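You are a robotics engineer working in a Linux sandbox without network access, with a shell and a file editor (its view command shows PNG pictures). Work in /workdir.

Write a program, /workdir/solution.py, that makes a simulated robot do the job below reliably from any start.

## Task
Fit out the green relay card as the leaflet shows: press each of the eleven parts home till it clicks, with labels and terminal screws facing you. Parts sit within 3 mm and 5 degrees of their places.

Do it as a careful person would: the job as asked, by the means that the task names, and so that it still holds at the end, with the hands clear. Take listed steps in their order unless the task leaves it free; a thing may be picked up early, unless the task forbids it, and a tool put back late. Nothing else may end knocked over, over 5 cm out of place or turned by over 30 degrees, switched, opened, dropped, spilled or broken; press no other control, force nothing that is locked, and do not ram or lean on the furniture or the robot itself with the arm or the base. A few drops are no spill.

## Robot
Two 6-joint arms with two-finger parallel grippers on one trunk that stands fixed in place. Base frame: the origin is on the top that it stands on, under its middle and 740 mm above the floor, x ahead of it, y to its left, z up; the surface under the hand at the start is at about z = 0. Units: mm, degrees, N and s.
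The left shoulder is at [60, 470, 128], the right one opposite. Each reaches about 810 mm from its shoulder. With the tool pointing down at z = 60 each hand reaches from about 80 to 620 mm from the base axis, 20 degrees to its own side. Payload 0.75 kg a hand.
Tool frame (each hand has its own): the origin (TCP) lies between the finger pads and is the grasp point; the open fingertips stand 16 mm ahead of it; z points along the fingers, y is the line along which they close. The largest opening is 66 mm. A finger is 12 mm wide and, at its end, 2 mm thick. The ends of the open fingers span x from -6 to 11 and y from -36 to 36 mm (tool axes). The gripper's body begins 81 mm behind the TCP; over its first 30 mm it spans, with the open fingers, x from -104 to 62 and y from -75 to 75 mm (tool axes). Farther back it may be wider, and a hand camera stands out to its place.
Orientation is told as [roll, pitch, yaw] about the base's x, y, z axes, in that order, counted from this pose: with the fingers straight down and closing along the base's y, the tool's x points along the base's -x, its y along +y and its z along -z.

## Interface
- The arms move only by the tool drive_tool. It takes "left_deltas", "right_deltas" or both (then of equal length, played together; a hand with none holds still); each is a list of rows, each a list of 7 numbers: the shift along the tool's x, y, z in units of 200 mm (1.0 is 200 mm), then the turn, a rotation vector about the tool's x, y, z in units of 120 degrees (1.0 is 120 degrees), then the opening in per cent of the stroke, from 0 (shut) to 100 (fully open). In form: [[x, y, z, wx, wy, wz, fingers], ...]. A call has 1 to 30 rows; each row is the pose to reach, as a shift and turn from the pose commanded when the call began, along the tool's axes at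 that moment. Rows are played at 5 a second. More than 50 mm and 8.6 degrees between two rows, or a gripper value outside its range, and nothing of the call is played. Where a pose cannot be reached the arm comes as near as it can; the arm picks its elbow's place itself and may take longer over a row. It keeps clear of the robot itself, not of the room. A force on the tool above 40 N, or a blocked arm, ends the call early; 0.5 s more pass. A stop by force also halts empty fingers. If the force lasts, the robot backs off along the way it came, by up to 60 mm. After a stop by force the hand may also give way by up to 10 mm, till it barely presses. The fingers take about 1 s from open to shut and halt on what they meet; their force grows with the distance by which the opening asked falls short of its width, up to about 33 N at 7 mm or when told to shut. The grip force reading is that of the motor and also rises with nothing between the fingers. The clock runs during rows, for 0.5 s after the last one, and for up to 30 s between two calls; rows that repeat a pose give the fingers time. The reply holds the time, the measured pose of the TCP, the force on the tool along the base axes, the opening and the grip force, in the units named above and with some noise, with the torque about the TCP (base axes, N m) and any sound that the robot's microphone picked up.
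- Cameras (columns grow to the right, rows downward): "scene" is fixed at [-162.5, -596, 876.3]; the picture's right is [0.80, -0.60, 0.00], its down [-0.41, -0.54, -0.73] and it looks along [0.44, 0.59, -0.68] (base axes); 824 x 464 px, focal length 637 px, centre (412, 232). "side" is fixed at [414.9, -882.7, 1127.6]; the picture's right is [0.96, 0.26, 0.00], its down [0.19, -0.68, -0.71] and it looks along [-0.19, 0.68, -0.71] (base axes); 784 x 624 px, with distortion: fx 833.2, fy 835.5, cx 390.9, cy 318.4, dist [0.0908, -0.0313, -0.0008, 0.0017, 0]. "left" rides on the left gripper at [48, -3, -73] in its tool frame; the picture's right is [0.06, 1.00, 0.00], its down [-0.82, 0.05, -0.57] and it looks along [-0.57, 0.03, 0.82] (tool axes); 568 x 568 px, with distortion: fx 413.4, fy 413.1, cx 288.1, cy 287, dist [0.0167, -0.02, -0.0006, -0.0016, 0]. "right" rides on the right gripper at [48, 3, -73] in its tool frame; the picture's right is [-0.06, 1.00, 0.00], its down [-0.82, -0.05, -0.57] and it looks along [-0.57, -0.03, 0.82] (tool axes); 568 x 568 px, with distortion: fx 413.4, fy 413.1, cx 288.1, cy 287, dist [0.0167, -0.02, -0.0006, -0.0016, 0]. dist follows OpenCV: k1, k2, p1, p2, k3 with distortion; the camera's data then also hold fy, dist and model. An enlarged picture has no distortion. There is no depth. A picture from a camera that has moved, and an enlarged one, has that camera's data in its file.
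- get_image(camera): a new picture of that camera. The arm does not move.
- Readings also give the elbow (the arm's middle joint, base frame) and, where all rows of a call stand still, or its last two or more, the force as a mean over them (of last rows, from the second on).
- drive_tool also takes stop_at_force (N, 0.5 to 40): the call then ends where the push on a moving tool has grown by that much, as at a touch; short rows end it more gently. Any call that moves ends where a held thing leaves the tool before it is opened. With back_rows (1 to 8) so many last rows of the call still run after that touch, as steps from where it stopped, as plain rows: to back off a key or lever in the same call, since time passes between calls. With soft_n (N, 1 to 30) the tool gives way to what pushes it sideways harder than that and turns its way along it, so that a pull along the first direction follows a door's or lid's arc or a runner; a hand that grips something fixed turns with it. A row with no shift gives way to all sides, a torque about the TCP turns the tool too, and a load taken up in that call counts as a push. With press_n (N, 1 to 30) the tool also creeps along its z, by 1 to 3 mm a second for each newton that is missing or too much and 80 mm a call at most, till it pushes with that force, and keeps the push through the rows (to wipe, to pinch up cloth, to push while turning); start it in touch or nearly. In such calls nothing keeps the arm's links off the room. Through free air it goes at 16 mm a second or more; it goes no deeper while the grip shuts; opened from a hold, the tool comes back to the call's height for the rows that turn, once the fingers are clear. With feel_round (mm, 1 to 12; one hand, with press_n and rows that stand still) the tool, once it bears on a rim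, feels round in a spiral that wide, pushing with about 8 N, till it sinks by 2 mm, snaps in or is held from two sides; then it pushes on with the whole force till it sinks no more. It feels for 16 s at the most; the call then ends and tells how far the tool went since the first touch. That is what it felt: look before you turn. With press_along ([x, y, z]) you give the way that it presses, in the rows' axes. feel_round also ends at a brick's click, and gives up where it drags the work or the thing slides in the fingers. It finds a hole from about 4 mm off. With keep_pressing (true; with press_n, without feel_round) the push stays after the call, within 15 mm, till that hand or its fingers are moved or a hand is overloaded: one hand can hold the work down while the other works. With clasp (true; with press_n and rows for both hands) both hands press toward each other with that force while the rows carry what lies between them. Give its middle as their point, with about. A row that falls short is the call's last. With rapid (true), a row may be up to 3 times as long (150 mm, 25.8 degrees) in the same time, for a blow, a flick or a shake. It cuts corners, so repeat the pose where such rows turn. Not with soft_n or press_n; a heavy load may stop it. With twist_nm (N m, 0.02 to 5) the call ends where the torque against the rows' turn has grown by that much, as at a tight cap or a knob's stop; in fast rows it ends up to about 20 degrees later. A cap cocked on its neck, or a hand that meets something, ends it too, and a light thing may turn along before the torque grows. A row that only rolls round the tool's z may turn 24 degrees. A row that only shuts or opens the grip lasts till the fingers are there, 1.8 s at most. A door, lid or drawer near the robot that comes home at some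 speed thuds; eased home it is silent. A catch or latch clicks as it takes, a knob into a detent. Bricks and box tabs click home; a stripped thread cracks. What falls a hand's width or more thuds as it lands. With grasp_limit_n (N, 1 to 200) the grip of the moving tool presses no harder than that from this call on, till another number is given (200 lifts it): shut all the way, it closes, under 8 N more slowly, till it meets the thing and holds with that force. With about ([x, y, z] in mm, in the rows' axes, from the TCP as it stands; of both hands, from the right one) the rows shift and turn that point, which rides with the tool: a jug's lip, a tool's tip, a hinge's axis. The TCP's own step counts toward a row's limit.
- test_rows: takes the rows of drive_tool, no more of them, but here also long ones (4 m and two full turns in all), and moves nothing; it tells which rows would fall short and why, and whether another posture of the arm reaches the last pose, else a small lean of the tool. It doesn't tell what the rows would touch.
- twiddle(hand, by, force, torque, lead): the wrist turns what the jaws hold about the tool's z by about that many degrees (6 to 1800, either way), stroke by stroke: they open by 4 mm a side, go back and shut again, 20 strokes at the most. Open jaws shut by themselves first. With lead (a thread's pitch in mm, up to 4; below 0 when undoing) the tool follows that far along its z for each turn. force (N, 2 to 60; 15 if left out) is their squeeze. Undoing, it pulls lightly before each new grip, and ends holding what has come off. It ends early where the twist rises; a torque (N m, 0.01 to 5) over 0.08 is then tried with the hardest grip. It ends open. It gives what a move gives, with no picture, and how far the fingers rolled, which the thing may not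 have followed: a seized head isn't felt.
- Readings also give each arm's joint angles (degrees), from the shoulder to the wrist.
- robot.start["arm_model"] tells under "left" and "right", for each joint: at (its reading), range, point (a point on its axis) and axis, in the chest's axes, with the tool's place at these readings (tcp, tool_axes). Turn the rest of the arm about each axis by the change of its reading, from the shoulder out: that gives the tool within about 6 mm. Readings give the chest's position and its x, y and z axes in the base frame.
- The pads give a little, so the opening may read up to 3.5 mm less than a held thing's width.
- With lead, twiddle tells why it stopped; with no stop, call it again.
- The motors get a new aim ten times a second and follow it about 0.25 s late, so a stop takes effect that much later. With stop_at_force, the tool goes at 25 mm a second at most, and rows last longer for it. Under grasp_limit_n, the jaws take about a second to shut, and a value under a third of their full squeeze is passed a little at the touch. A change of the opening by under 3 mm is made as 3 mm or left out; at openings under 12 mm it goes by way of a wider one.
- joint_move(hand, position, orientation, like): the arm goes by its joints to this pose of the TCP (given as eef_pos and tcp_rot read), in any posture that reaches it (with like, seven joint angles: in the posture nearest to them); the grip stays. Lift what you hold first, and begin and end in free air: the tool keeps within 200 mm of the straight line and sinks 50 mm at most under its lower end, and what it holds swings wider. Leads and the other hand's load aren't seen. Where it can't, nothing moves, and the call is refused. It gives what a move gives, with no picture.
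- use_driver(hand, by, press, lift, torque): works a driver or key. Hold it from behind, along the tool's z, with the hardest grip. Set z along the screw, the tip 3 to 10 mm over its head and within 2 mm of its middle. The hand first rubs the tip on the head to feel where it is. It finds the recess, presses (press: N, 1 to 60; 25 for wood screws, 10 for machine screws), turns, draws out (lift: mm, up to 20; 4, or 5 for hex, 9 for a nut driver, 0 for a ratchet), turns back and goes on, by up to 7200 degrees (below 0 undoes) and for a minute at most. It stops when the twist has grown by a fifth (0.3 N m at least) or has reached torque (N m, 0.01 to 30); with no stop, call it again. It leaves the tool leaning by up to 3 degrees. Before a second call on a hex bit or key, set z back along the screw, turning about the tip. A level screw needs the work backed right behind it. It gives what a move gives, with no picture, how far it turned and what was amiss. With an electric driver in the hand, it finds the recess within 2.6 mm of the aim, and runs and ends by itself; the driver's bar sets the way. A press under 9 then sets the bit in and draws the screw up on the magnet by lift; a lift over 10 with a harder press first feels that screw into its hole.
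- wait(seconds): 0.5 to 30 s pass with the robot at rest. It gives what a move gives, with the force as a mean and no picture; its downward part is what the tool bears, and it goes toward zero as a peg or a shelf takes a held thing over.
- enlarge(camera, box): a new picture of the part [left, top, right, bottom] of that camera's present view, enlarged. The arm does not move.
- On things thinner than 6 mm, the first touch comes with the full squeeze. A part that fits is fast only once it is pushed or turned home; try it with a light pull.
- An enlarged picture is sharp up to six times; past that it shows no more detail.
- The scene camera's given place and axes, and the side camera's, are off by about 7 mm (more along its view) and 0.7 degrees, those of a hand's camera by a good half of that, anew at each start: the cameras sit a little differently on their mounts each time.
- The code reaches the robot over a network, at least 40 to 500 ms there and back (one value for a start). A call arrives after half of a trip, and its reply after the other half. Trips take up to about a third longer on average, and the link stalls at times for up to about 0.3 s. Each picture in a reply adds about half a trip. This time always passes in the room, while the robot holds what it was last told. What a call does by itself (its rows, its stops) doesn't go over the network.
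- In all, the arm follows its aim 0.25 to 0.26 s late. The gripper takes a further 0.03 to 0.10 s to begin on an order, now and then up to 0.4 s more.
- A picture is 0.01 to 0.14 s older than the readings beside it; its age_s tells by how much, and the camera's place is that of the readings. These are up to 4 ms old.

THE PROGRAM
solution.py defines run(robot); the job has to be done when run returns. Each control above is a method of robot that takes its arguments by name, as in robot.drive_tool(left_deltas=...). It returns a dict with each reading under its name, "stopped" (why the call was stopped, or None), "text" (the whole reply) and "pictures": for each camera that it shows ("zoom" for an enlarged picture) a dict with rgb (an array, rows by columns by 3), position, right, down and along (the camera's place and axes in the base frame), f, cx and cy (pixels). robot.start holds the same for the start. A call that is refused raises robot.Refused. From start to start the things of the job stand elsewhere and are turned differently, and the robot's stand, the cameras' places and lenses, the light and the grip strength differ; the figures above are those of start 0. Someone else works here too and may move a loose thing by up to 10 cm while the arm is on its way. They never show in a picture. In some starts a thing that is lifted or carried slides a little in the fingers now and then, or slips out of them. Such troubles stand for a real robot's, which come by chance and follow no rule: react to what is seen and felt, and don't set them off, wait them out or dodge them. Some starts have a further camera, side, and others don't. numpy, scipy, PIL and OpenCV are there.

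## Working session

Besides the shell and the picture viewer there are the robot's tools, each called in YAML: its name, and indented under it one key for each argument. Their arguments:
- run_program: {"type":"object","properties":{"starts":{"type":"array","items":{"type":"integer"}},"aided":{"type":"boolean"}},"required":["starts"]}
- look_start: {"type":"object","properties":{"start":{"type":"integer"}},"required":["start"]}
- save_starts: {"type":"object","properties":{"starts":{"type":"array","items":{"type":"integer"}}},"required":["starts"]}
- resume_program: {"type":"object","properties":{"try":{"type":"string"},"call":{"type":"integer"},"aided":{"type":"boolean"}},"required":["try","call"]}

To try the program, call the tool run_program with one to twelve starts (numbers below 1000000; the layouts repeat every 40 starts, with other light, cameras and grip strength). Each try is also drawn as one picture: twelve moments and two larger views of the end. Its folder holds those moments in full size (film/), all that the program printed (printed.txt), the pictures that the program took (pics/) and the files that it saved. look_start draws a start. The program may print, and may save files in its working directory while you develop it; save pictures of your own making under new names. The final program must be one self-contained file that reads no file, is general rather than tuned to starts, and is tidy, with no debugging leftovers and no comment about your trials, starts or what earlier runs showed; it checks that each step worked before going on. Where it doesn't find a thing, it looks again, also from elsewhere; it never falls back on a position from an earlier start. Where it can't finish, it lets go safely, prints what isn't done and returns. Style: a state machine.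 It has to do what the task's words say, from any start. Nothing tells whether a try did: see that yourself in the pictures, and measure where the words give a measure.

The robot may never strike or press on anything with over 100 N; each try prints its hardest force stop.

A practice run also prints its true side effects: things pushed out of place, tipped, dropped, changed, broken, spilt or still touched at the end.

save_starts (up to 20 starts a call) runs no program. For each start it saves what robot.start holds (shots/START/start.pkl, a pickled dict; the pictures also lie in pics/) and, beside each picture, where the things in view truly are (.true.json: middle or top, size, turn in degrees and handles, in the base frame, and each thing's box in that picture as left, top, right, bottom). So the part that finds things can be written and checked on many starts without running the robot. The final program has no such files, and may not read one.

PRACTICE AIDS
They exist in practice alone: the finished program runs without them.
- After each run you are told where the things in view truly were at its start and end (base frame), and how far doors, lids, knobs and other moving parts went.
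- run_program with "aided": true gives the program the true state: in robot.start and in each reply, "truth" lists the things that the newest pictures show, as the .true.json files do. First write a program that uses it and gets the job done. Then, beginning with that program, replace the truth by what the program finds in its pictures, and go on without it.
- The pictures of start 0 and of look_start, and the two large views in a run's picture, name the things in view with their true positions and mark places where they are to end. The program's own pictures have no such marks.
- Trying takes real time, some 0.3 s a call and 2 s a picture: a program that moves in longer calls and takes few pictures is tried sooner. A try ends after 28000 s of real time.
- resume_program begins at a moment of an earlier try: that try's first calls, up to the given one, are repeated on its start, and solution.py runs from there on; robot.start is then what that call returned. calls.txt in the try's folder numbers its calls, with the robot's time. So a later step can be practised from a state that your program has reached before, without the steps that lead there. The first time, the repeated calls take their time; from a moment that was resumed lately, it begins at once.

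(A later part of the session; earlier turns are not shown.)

View /workdir/v/b.png

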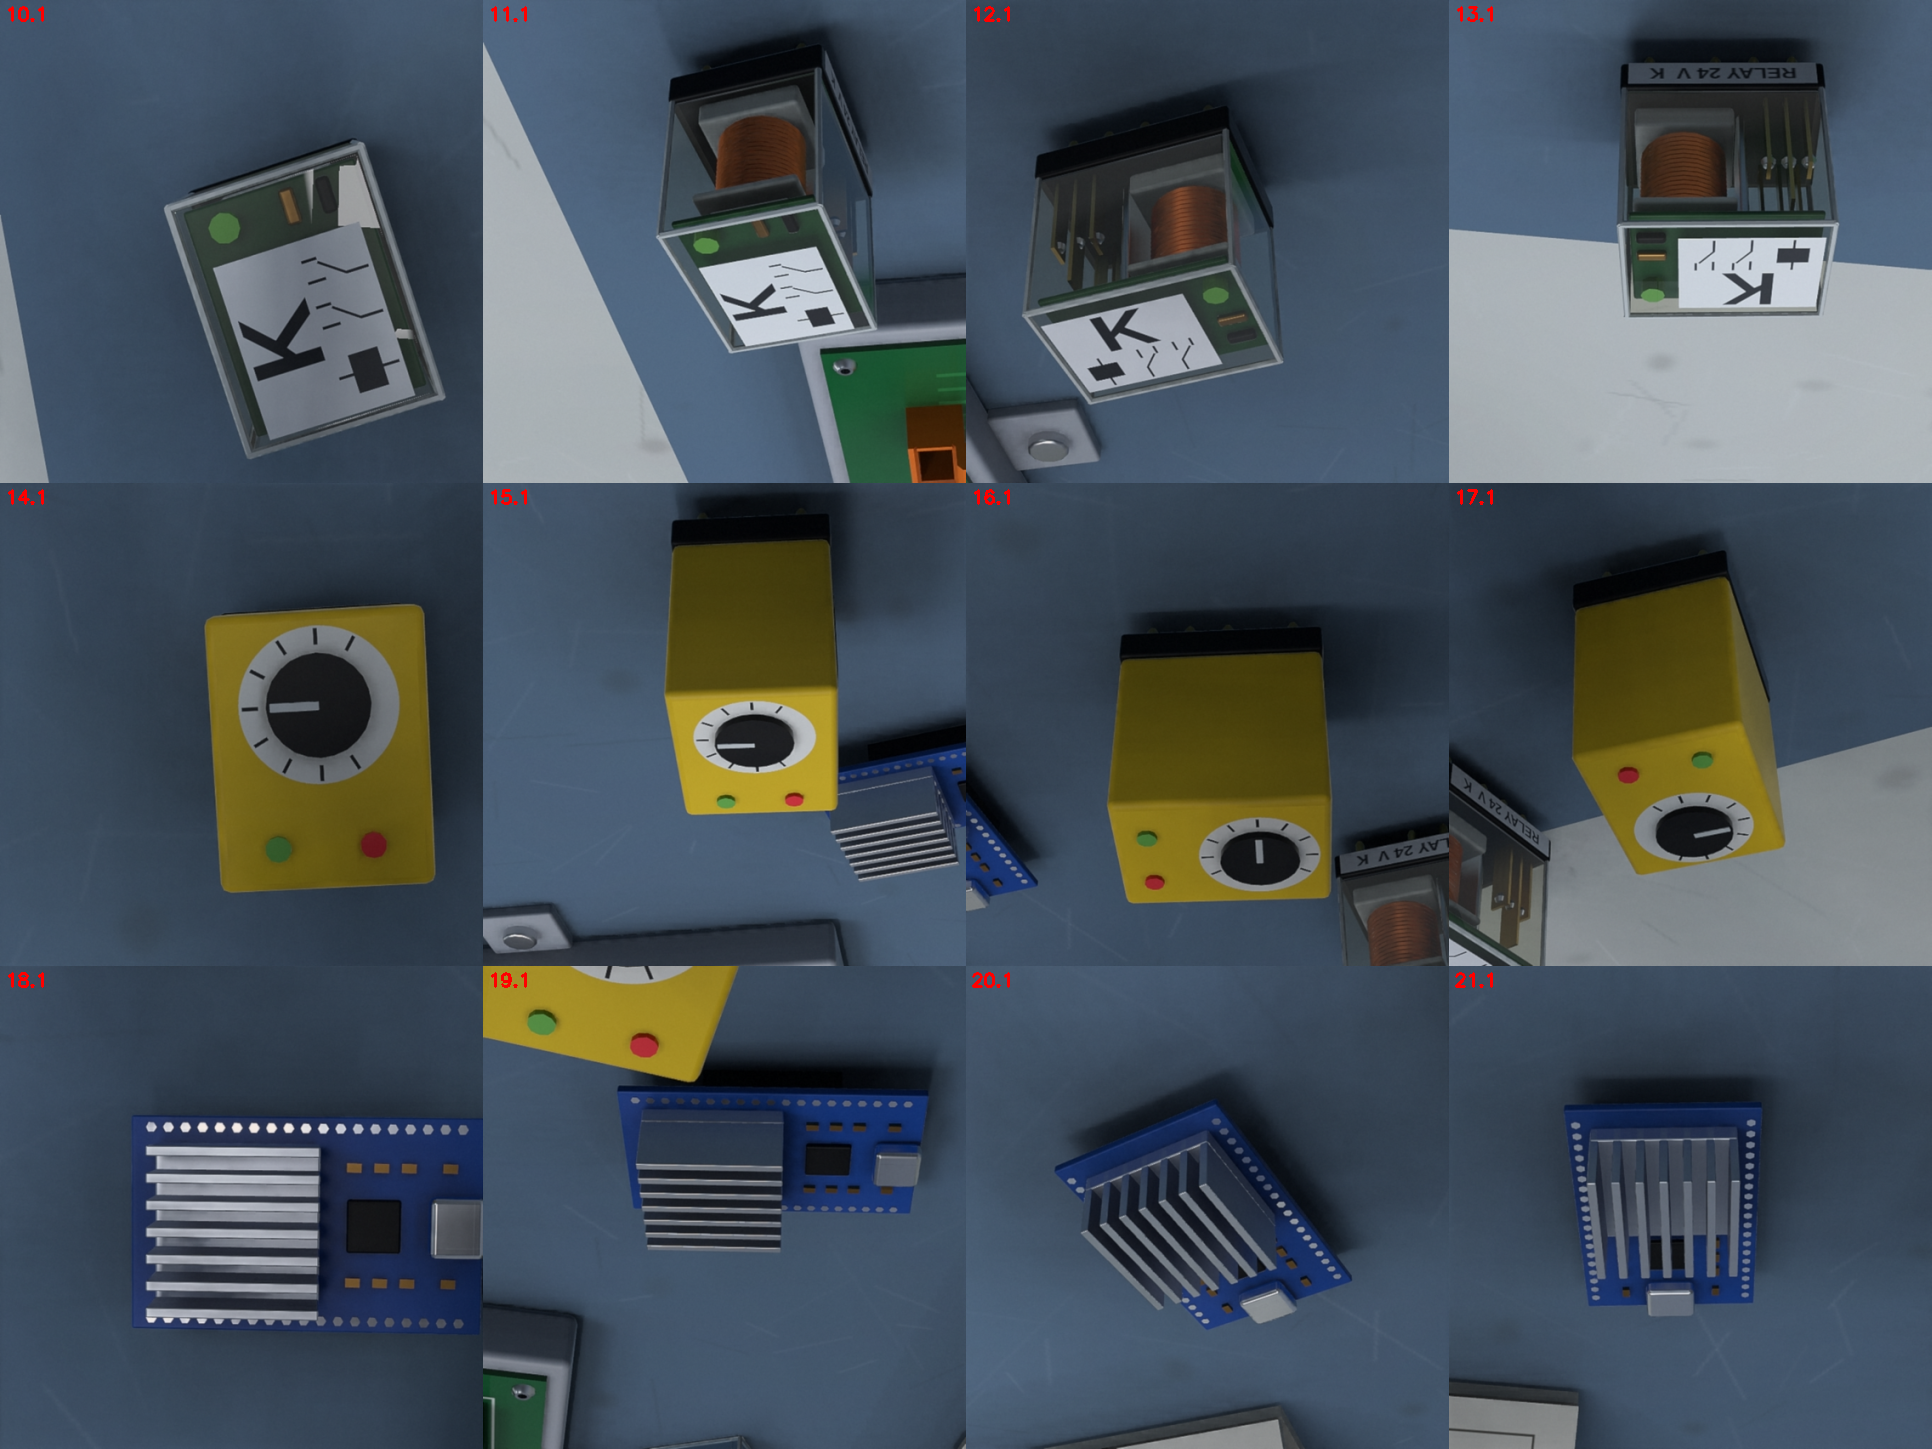

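View /workdir/v/a.png

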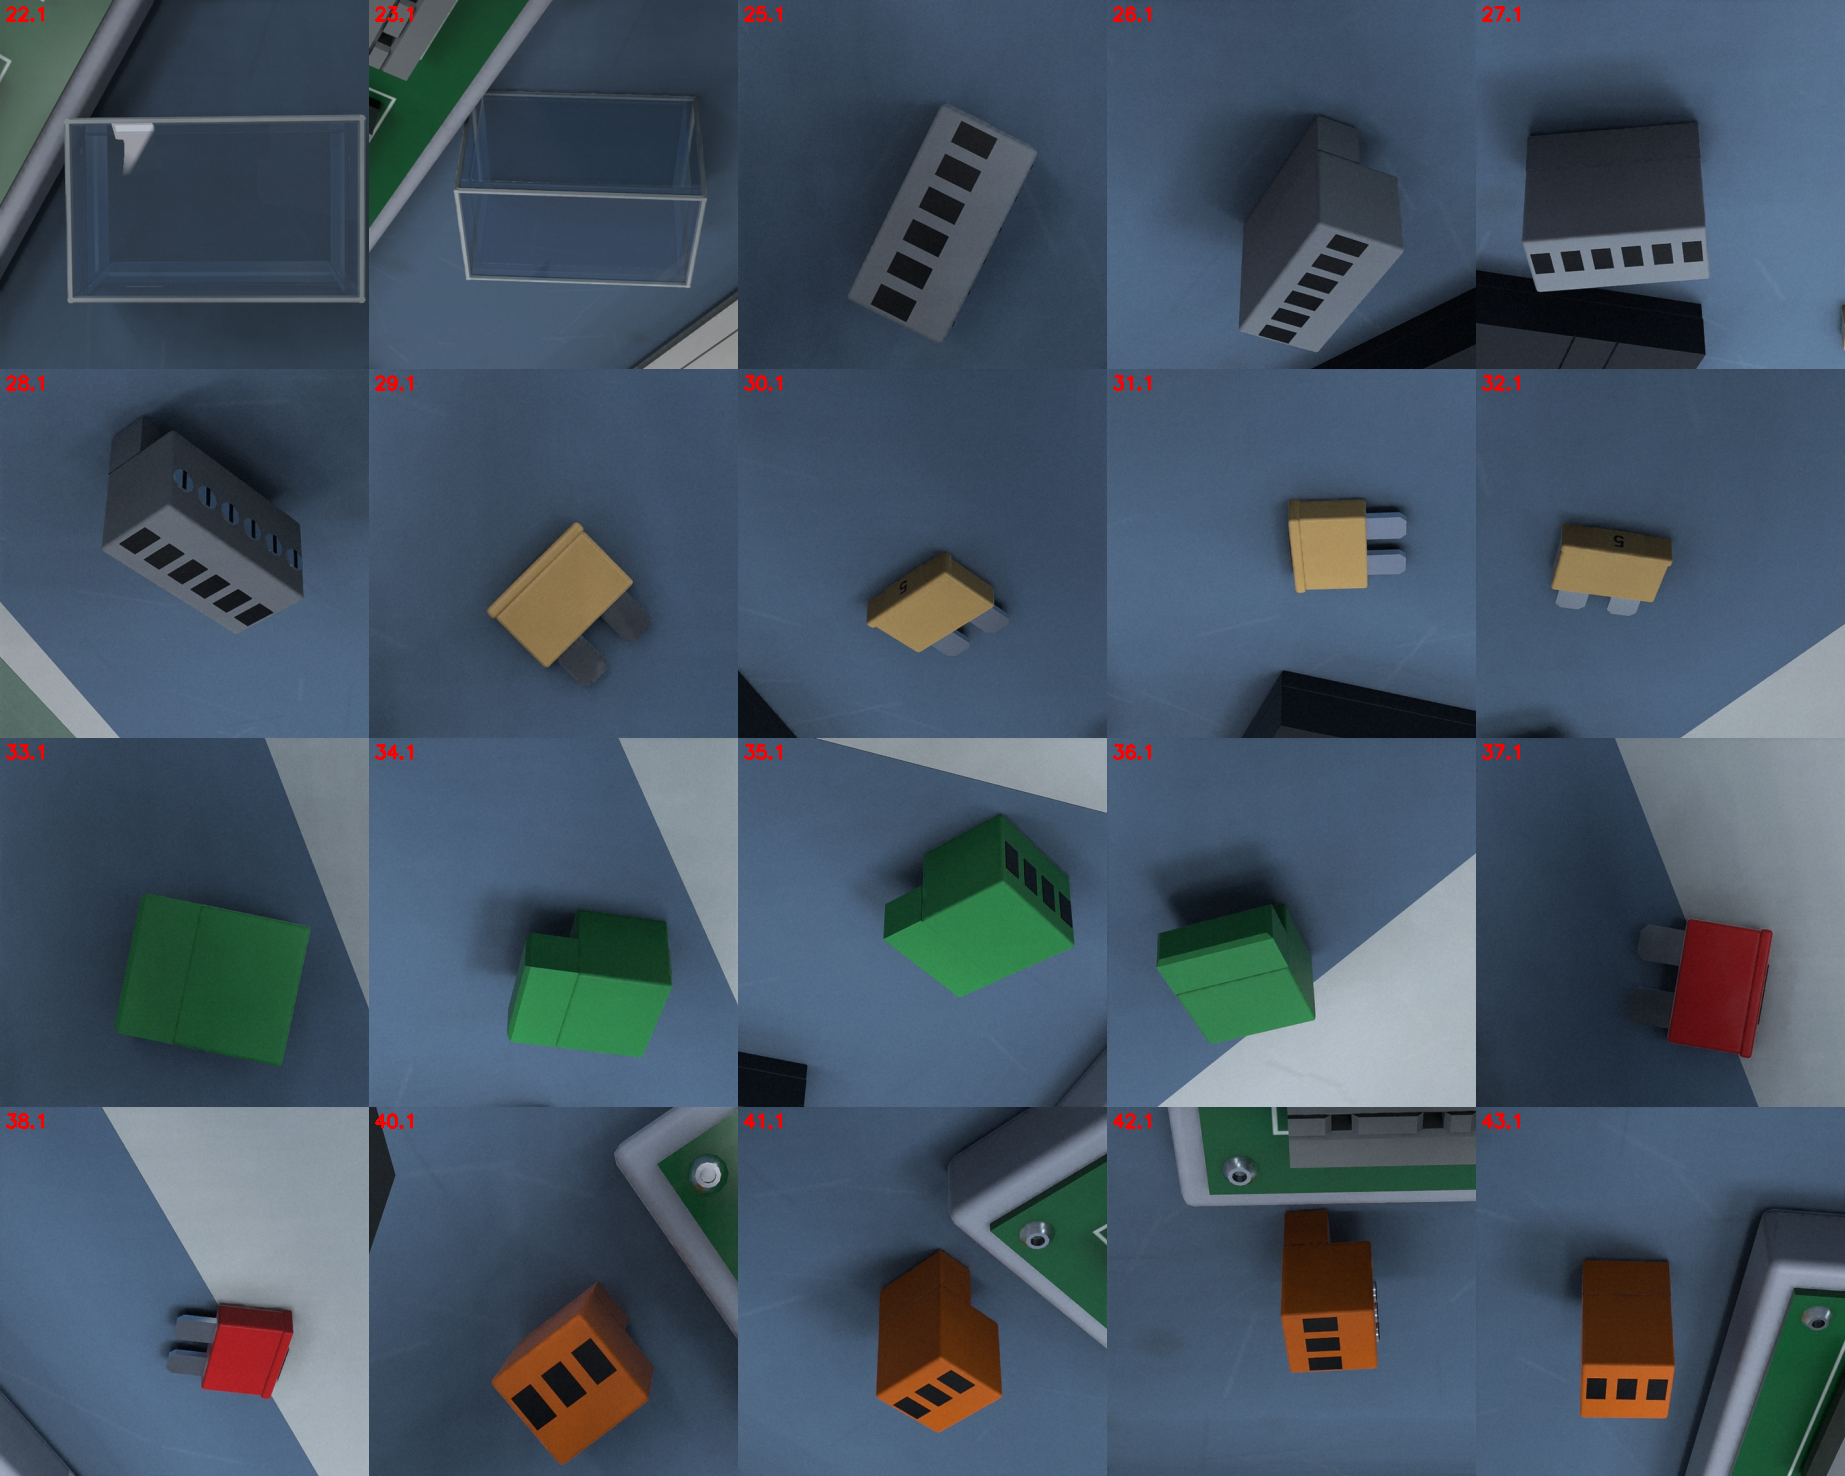

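```bash
cd /workdir
python3 -c "
import cv2,numpy as np
ims=[]
for s in range(40):
    im=cv2.resize(cv2.imread(f'shots/{s}/pics/000_left.png'),(230,230),interpolation=cv2.INTER_AREA)
    cv2.putText(im,str(s),(5,225),0,.6,(0,0,255),2); ims.append(im)
cv2.imwrite('v/a.png',np.vstack([np.hstack(ims[i:i+8]) for i in range(0,40,8)]))
import pickle
ims=[]
for s in range(40):
    p=pickle.load(open(f'shots/{s}/start.pkl','rb'))['pictures']['side']
    X,Y=np.meshgrid(np.arange(620,-80,-2.5),np.arange(560,-380,-2.5),indexing='ij')
    P=np.stack([X,Y,X*0+10],-1)-p['position']
    x=P@p['right']/(P@p['along']);y=P@p['down']/(P@p['along']);r2=x*x+y*y;k=p.get('dist',np.zeros(5));g=1+k[0]*r2+k[1]*r2*r2
    im=cv2.remap(p['rgb'][:,:,::-1].copy(),(p['cx']+p['f']*x*g).astype('f'),(p['cy']+p['f']*y*g).astype('f'),1)
    cv2.putText(im,str(s),(5,25),0,.6,(0,0,255),2); ims.append(im)
cv2.imwrite('v/b.png',np.vstack([np.hstack(ims[i:i+5]) for i in range(0,25,5)]))
"
```

```text
(no output)
```

View /workdir/v/a.png

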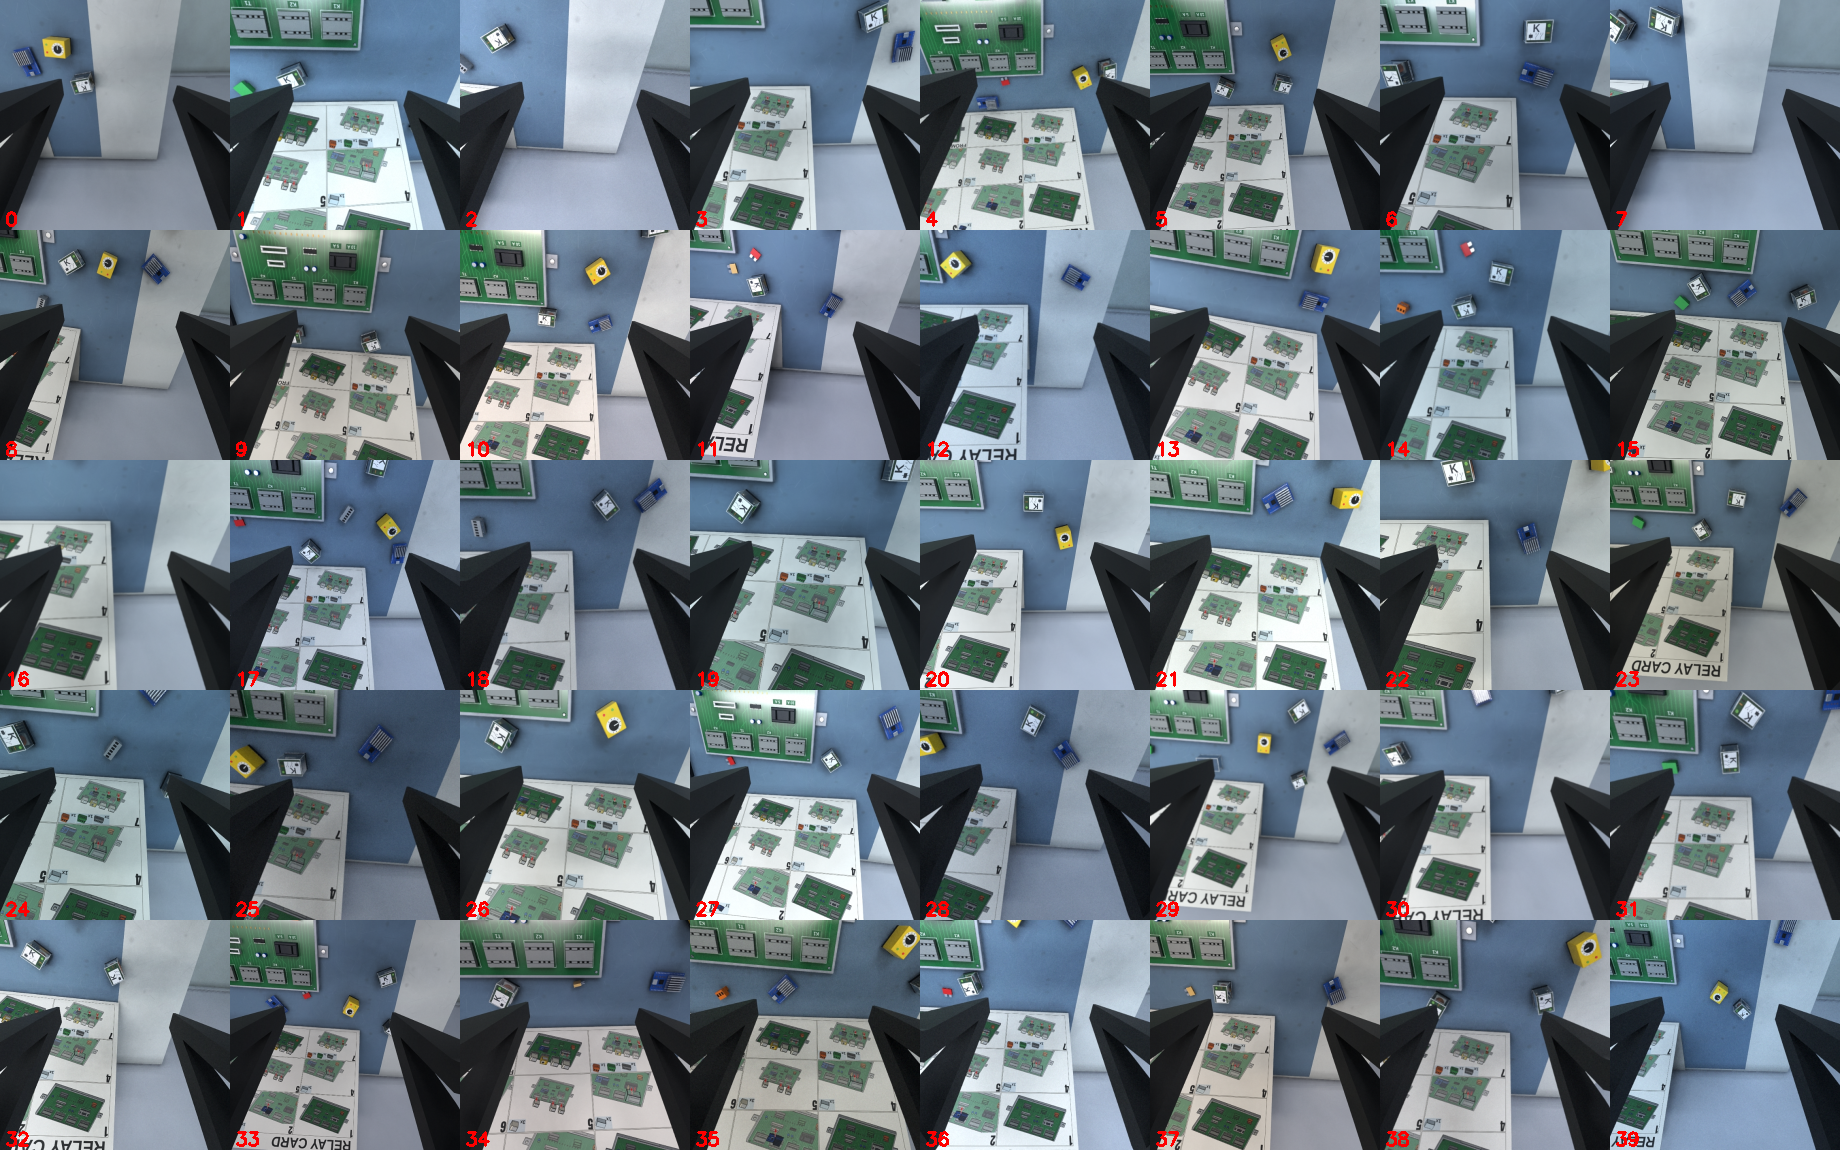

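View /workdir/v/b.png

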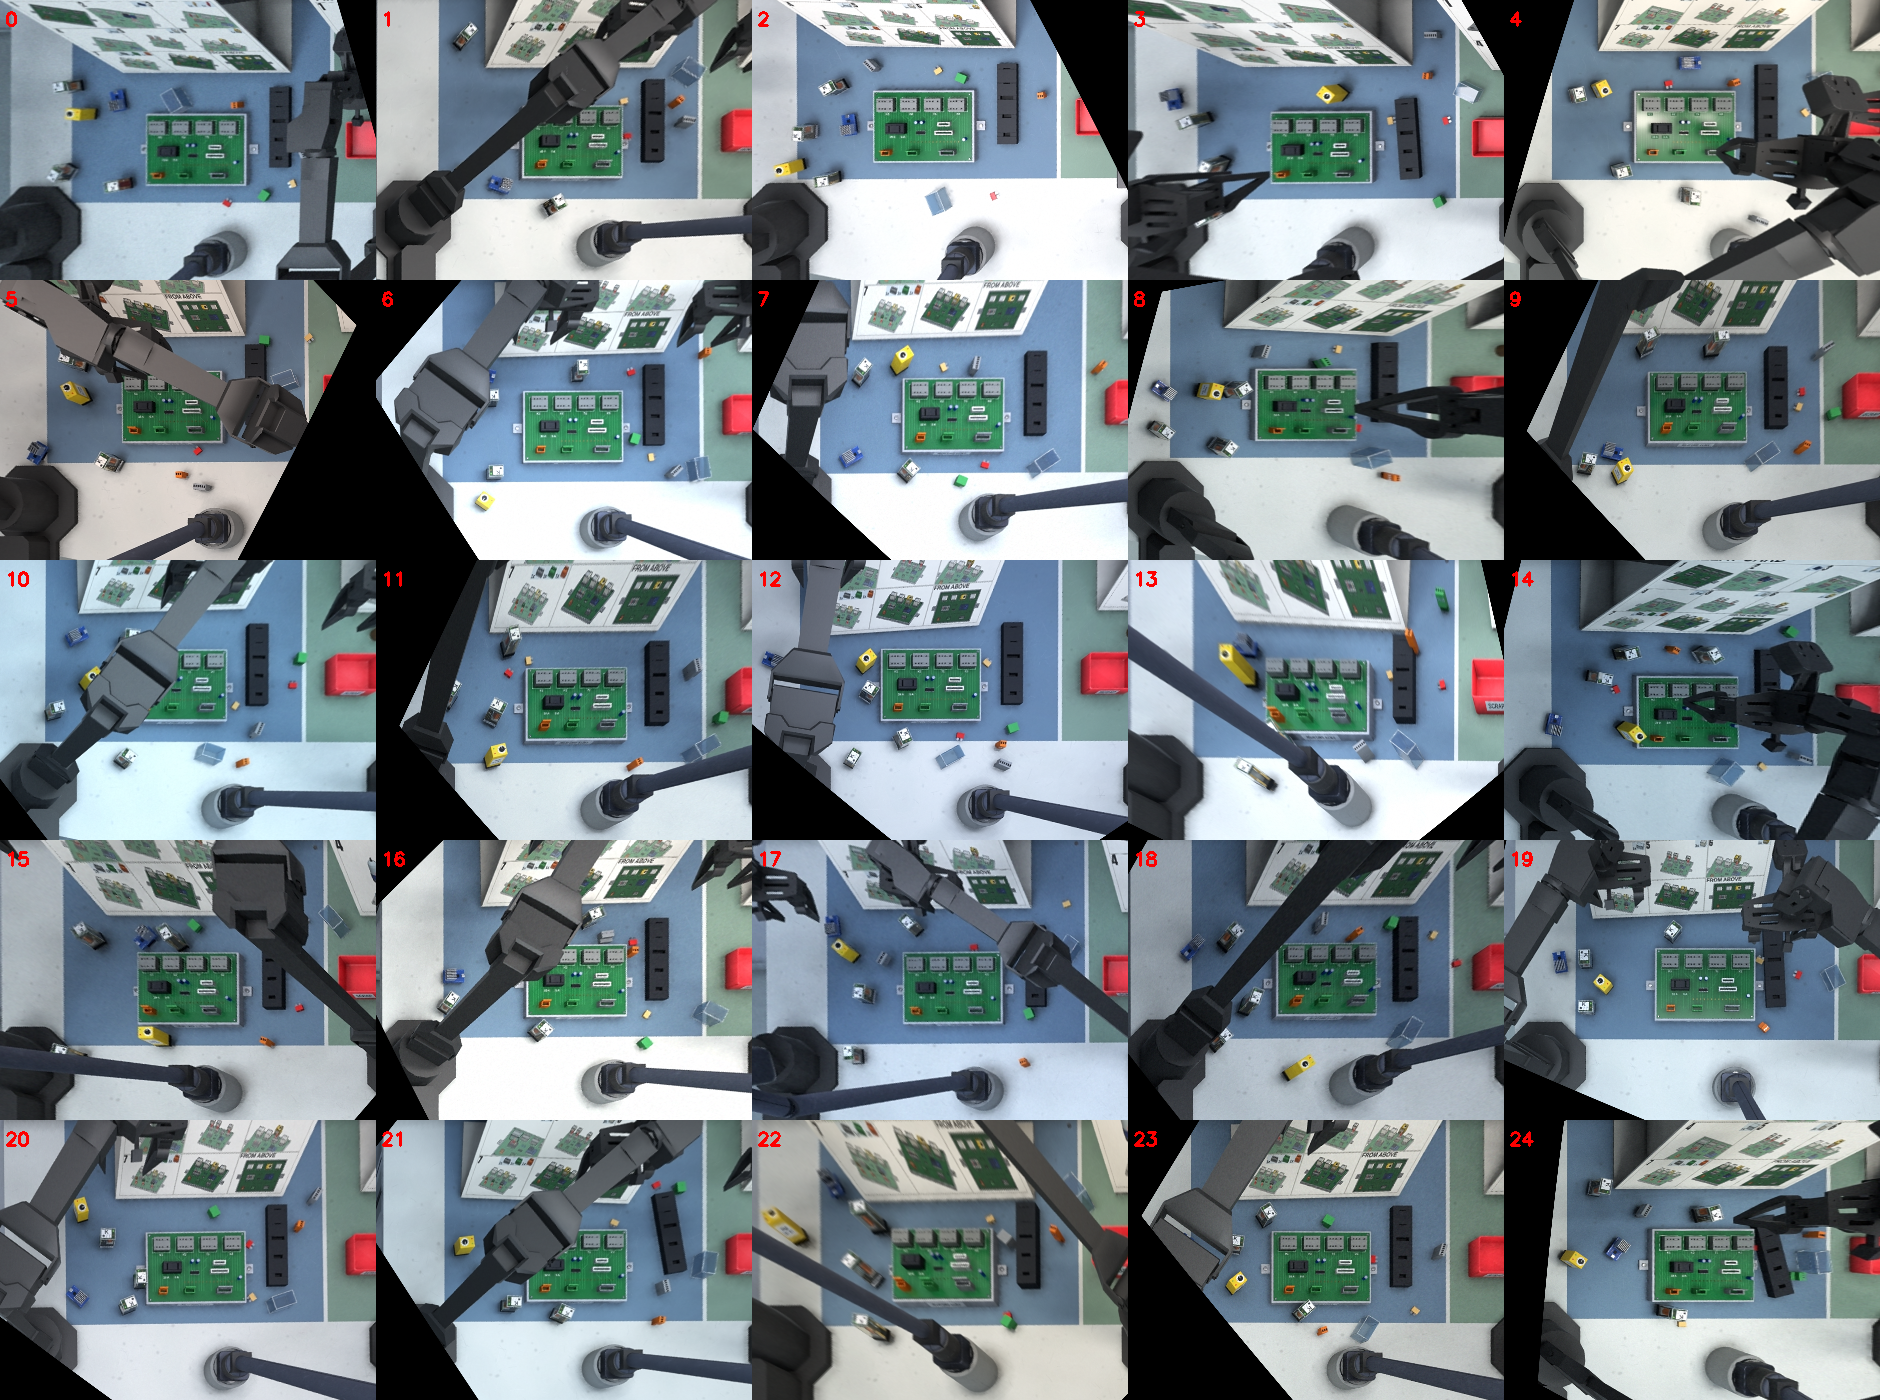

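```bash
cd /workdir; cat > dev/pano.py <<'EOF'
import sys,cv2,numpy as np,glob,pickle
def load(run,n):
    run=glob.glob(f'/workdir/runs/{int(run):03d}_*')[0]
    return pickle.load(open(f'{run}/view{int(n):03d}.pkl','rb'))
def pano(v,f=1200,size=1600):
    out=np.zeros((size,size,3),np.uint8)
    for p in v['pics']:
        s=f/p['f']; M=np.array([[s,0,size/2-s*p['cx']],[0,s,size/2-s*p['cy']]])
        cv2.warpAffine(p['rgb'][:,:,::-1].copy(),M,(size,size),dst=out,borderMode=cv2.BORDER_TRANSPARENT)
    return out
if __name__=='__main__':
    v=load(sys.argv[1],sys.argv[2]); o=pano(v)
    a=[int(x) for x in sys.argv[3:5]] or [0,1600]
    cv2.imwrite('/workdir/v/a.png',o[a[0]:a[1]])
    print({k:x for k,x in v['pics'][1].items() if k!='rgb'})
EOF
python3 dev/pano.py 5 1 0 1200; cp v/a.png v/b.png; python3 dev/pano.py 5 7 0 1150
```

```text
{'position': array([235.7,  84.4, 278.4]), 'right': array([-0.0496,  0.9979,  0.041 ]), 'down': array([0.9941, 0.0454, 0.0982]), 'along': array([ 0.0963,  0.0456, -0.9943]), 'f': 1172.1, 'cx': 815.0, 'cy': 813.0, 'age_s': 0.115}
{'position': array([178.5, 274.7, 135.5]), 'right': array([ 0.9217,  0.3869, -0.0287]), 'down': array([ 0.2179, -0.4552,  0.8633]), 'along': array([ 0.3209, -0.8019, -0.5039]), 'f': 1172.1, 'cx': 815.0, 'cy': 813.0, 'age_s': 0.1}
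```

View /workdir/v/b.png

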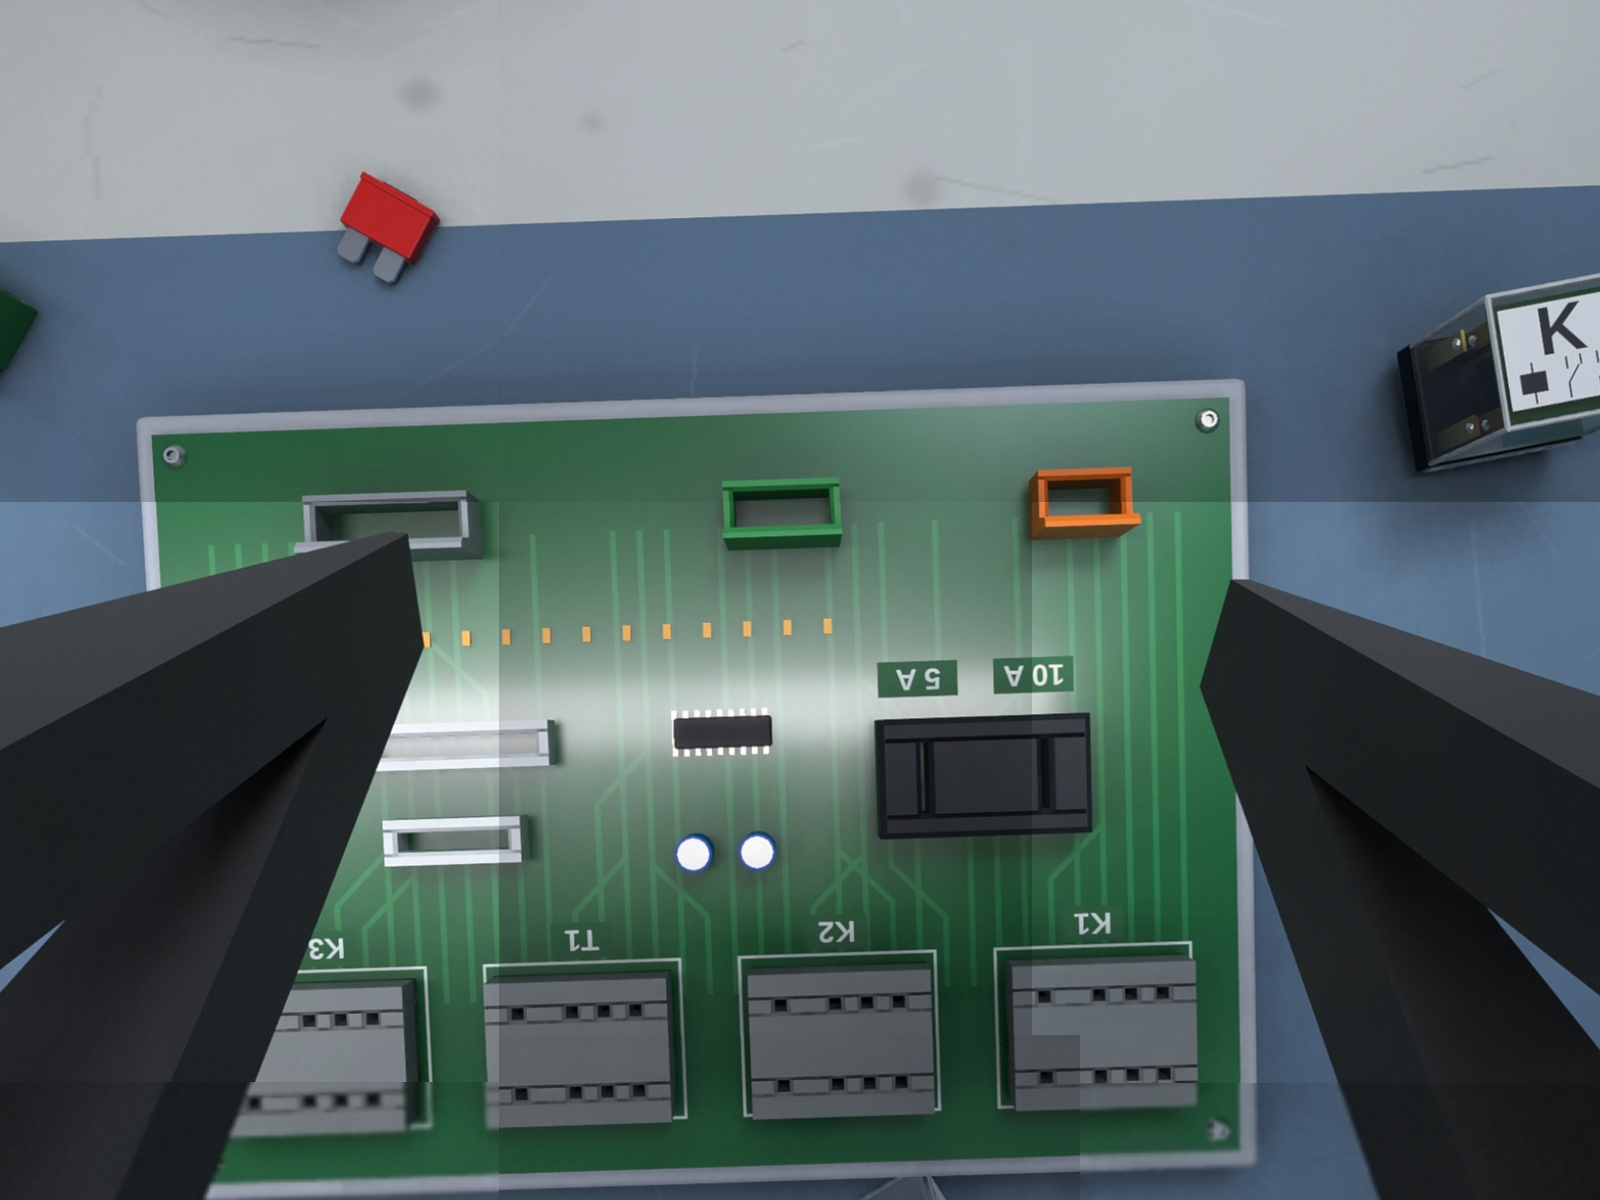

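View /workdir/v/a.png

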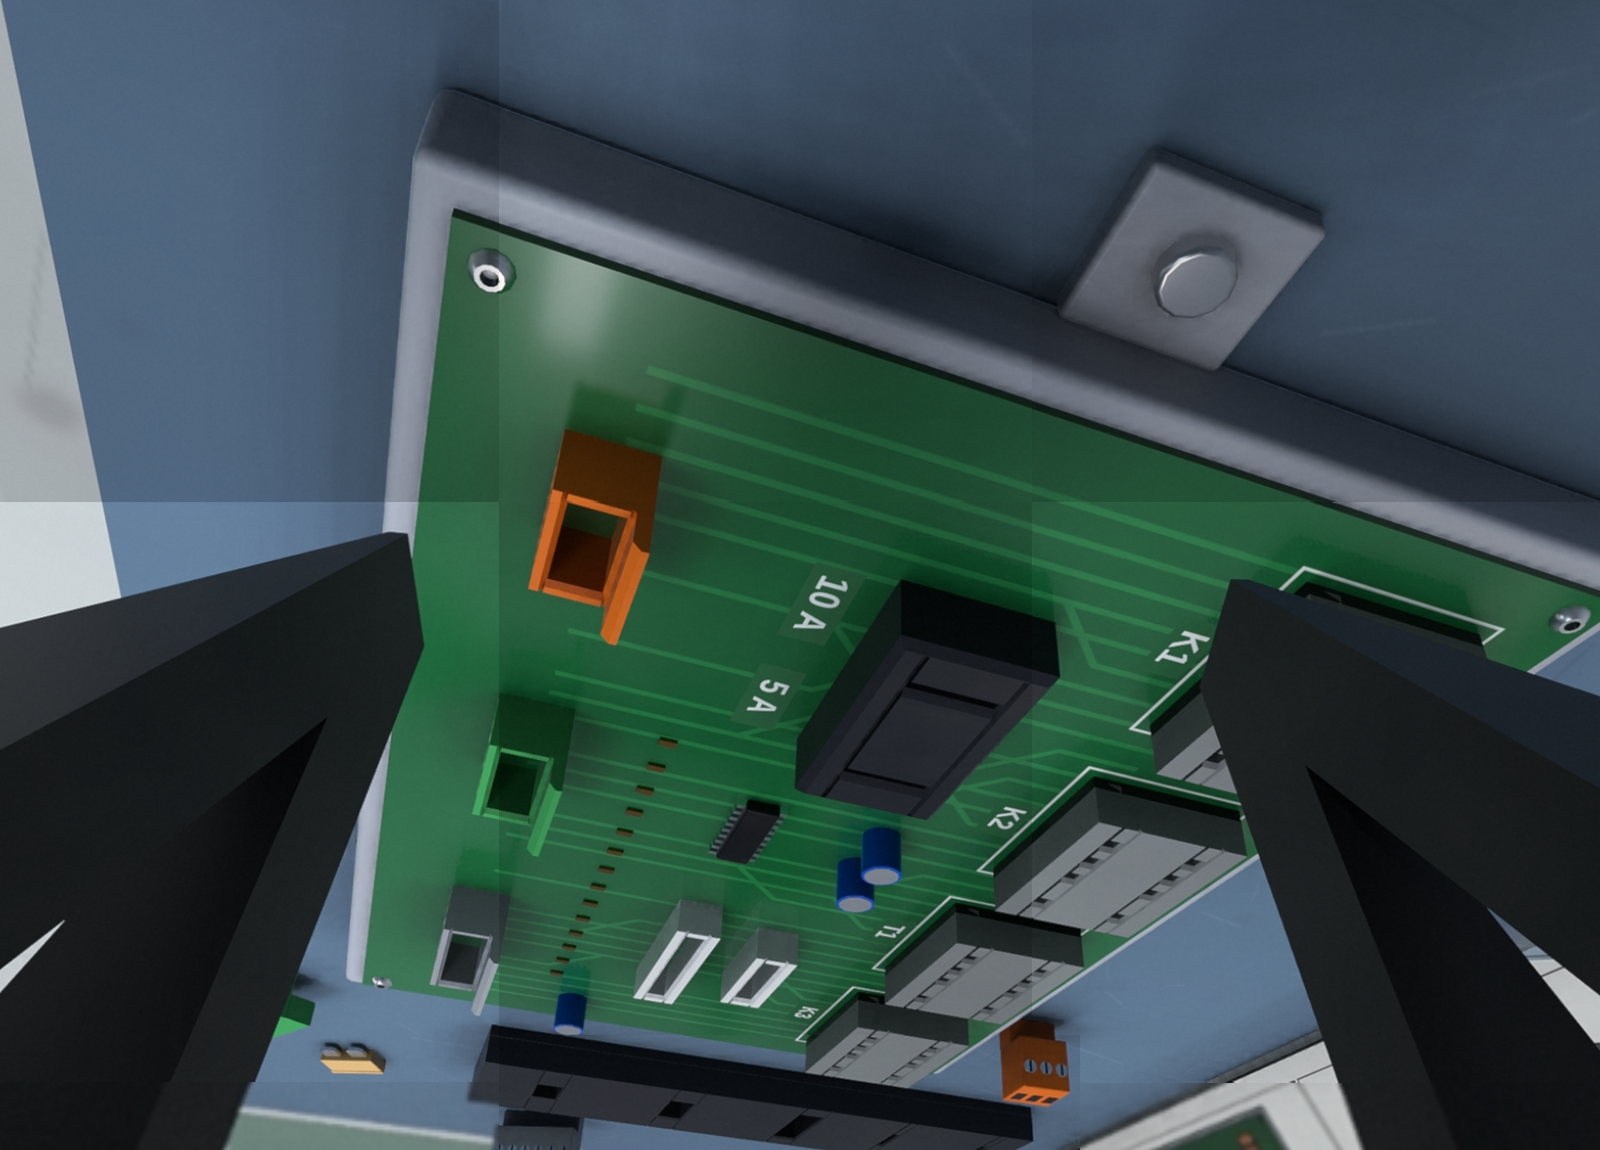

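```bash
cd /workdir/dev; cat > tri.py <<'EOF'
import numpy as np
from pano import load
from scipy.optimize import least_squares
from scipy.spatial.transform import Rotation as Rot
pts={'pcbFL':(1229,397,453,217),'pcbFR':(152,435,363,983),'s1FL':(1191,942,1304,568),'s1FR':(995,949,1133,729),'s2FL':(936,951,1089,769),'s2FR':(739,957,980,871),'s3FL':(680,959,950,898),'s3FR':(484,966,874,968),'s4FL':(425,968,853,988),
'r1':(828,626,668,744),'r10':(466,638,590,904),'cap1':(758,850,881,876),'cap2':(693,853,856,905),'k2FL':(932,967,1098,823),'k2BL':(935,1113,1243,851),'k2FR':(749,973,995,905),'oFL':(1132,467,556,490),'oBL':(1141,523,649,553),'oBR':(1044,527,616,644),'fFL':(1089,713,902,640),'fBL':(1091,831,1060,675),'fFR':(875,720,796,789),'screw':(1208,419,490,277),'gBR':(723,539,538,856),'gFL':(840,478,491,746),'gyFL':(473,491,443,923),'gyFR':(302,496,431,985),'w1FL':(552,719,677,931),'w1BL':(553,764,722,938),'w2FL':(521,816,759,958),'w2BR':(385,866,762,1007),'chipFL':(771,715,748,807),'chipBR':(674,749,747,863)}
names=list(pts);U=np.array([pts[k] for k in names],float)
Rc=Rot.from_euler('z',-90,degrees=True).as_matrix(); tc=np.array([250,70,0.])
cams=[]
for n in (1,7):
    p=load(5,n)['pics'][1]; R=np.stack([p['right'],p['down'],p['along']],1)
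    cams.append((Rc.T@R,Rc.T@(p['position']-tc)))
def proj(x,i,P):
    R=Rot.from_rotvec(x[6*i:6*i+3]).as_matrix()@cams[i][0]; t=cams[i][1]+x[6*i+3:6*i+6]
    q=(P-t)@R; return 800+1200*q[:,:2]/q[:,2:]
def res(x):
    P=x[12:].reshape(-1,3)
    return np.r_[(proj(x,0,P)-U[:,:2]).ravel(),(proj(x,1,P)-U[:,2:]).ravel(),10*(P[0]-[-120,-85,14]),10*(P[1]-[120,-85,14]),10*(P[2:9,2]-14)]
d=np.c_[(U[:,:2]-800)/1200,np.ones(len(U))]@cams[0][0].T; P=cams[0][1]+d*((14-cams[0][1][2])/d[:,2:])
r=least_squares(res,np.r_[np.zeros(12),P.ravel()]); x=r.x
np.set_printoptions(precision=1,suppress=True)
print(np.abs(r.fun).max(),np.degrees(x[:3]),x[3:6],np.degrees(x[6:9]),x[9:12])
for k,p in zip(names,x[12:].reshape(-1,3)): print(k,p)
def bp(i,u,v,z):
    R=Rot.from_rotvec(x[6*i:6*i+3]).as_matrix()@cams[i][0]; t=cams[i][1]+x[6*i+3:6*i+6]
    d=R@[(u-800)/1200,(v-800)/1200,1]; return t+d*(z-t[2])/d[2]
print('pcbBL',bp(0,1240,1150,14),'s2BR',bp(0,745,1115,14),'frameFL',bp(0,1246,379,11),'framebottom',bp(1,445,85,0),bp(1,1000,282,0),'tab',bp(1,1156,146,0),bp(1,1323,212,0),bp(1,1325,236,4),'bolt',bp(1,1198,284,7),'cap3',bp(1,568,1027,25),'r14',bp(1,557,973,15),'lab',bp(0,1073,656,14),bp(0,993,694,14),bp(0,957,660,14),bp(0,878,698,14))
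print('fuse',bp(0,385,228,3),'orange',bp(1,1032,1065,12))
EOF
python3 tri.py
```

```text
3.7588543530730476 [-3.5 -2.6 -4.7] [-9.1  5.4  5.7] [-1.1  0.5 -3.1] [-4.7  0.5 -0.8]
pcbFL [-120.  -85.   14.]
pcbFR [120. -85.  14.]
s1FL [-109.2   36.3   14. ]
s1FR [-65.   36.5  14. ]
s2FL [-51.3  36.3  14. ]
s2FR [-7.  36.5 14. ]
s3FL [ 6.6 36.3 14. ]
s3FR [50.9 36.5 14. ]
s4FL [64.5 36.5 14. ]
r1 [-29.4 -37.5  14.9]
r10 [ 52.7 -37.2  10.3]
cap1 [-12.4  11.6  23.1]
cap2 [ 1.7 11.8 23.2]
k2FL [-49.5  38.2  24.2]
k2BL [-49.1  70.4  22.6]
k2FR [-9.5 38.5 22.7]
oFL [-95.1 -67.7  25.2]
oBL [-95.  -55.   31.1]
oBR [-74.9 -54.9  30.8]
fFL [-84.7 -15.8  25.2]
fBL [-84.9   9.8  24. ]
fFR [-38.7 -15.8  24.4]
screw [-114.9  -80.1   15.2]
gBR [ -7.6 -54.8  31.1]
gFL [-32.7 -67.8  25.4]
gyFL [ 46.1 -68.2  24.3]
gyFR [ 82.5 -67.8  25.4]
w1FL [ 31.5 -18.8  22.6]
w1BL [31.7 -8.6 22.3]
w2FL [39.2  2.5 22.1]
w2BR [69.6 12.8 21.7]
chipFL [-16.1 -18.   16.2]
chipBR [  5.8 -11.2  16.3]
pcbBL [-119.2   84.2   14. ] s2BR [-7.  72.6 14. ] frameFL [-125.   -89.8   11. ] framebottom [-125.5  -89.1    0. ] [-126.   -20.7    0. ] tab [-147.8  -12.5    0. ] [-148.1   10.1    0. ] [-147.6    9.9    4. ] bolt [-138.6   -1.5    7. ] cap3 [ 97.6 -31.3  25. ] r14 [ 86.7 -37.6  15. ] lab [-84.  -28.9  14. ] [-65.9 -21.1  14. ] [-58.1 -28.9  14. ] [-40.1 -21.   14. ]
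fuse [  69.5 -133.4    3. ] orange [102.3 110.1  12. ]
```

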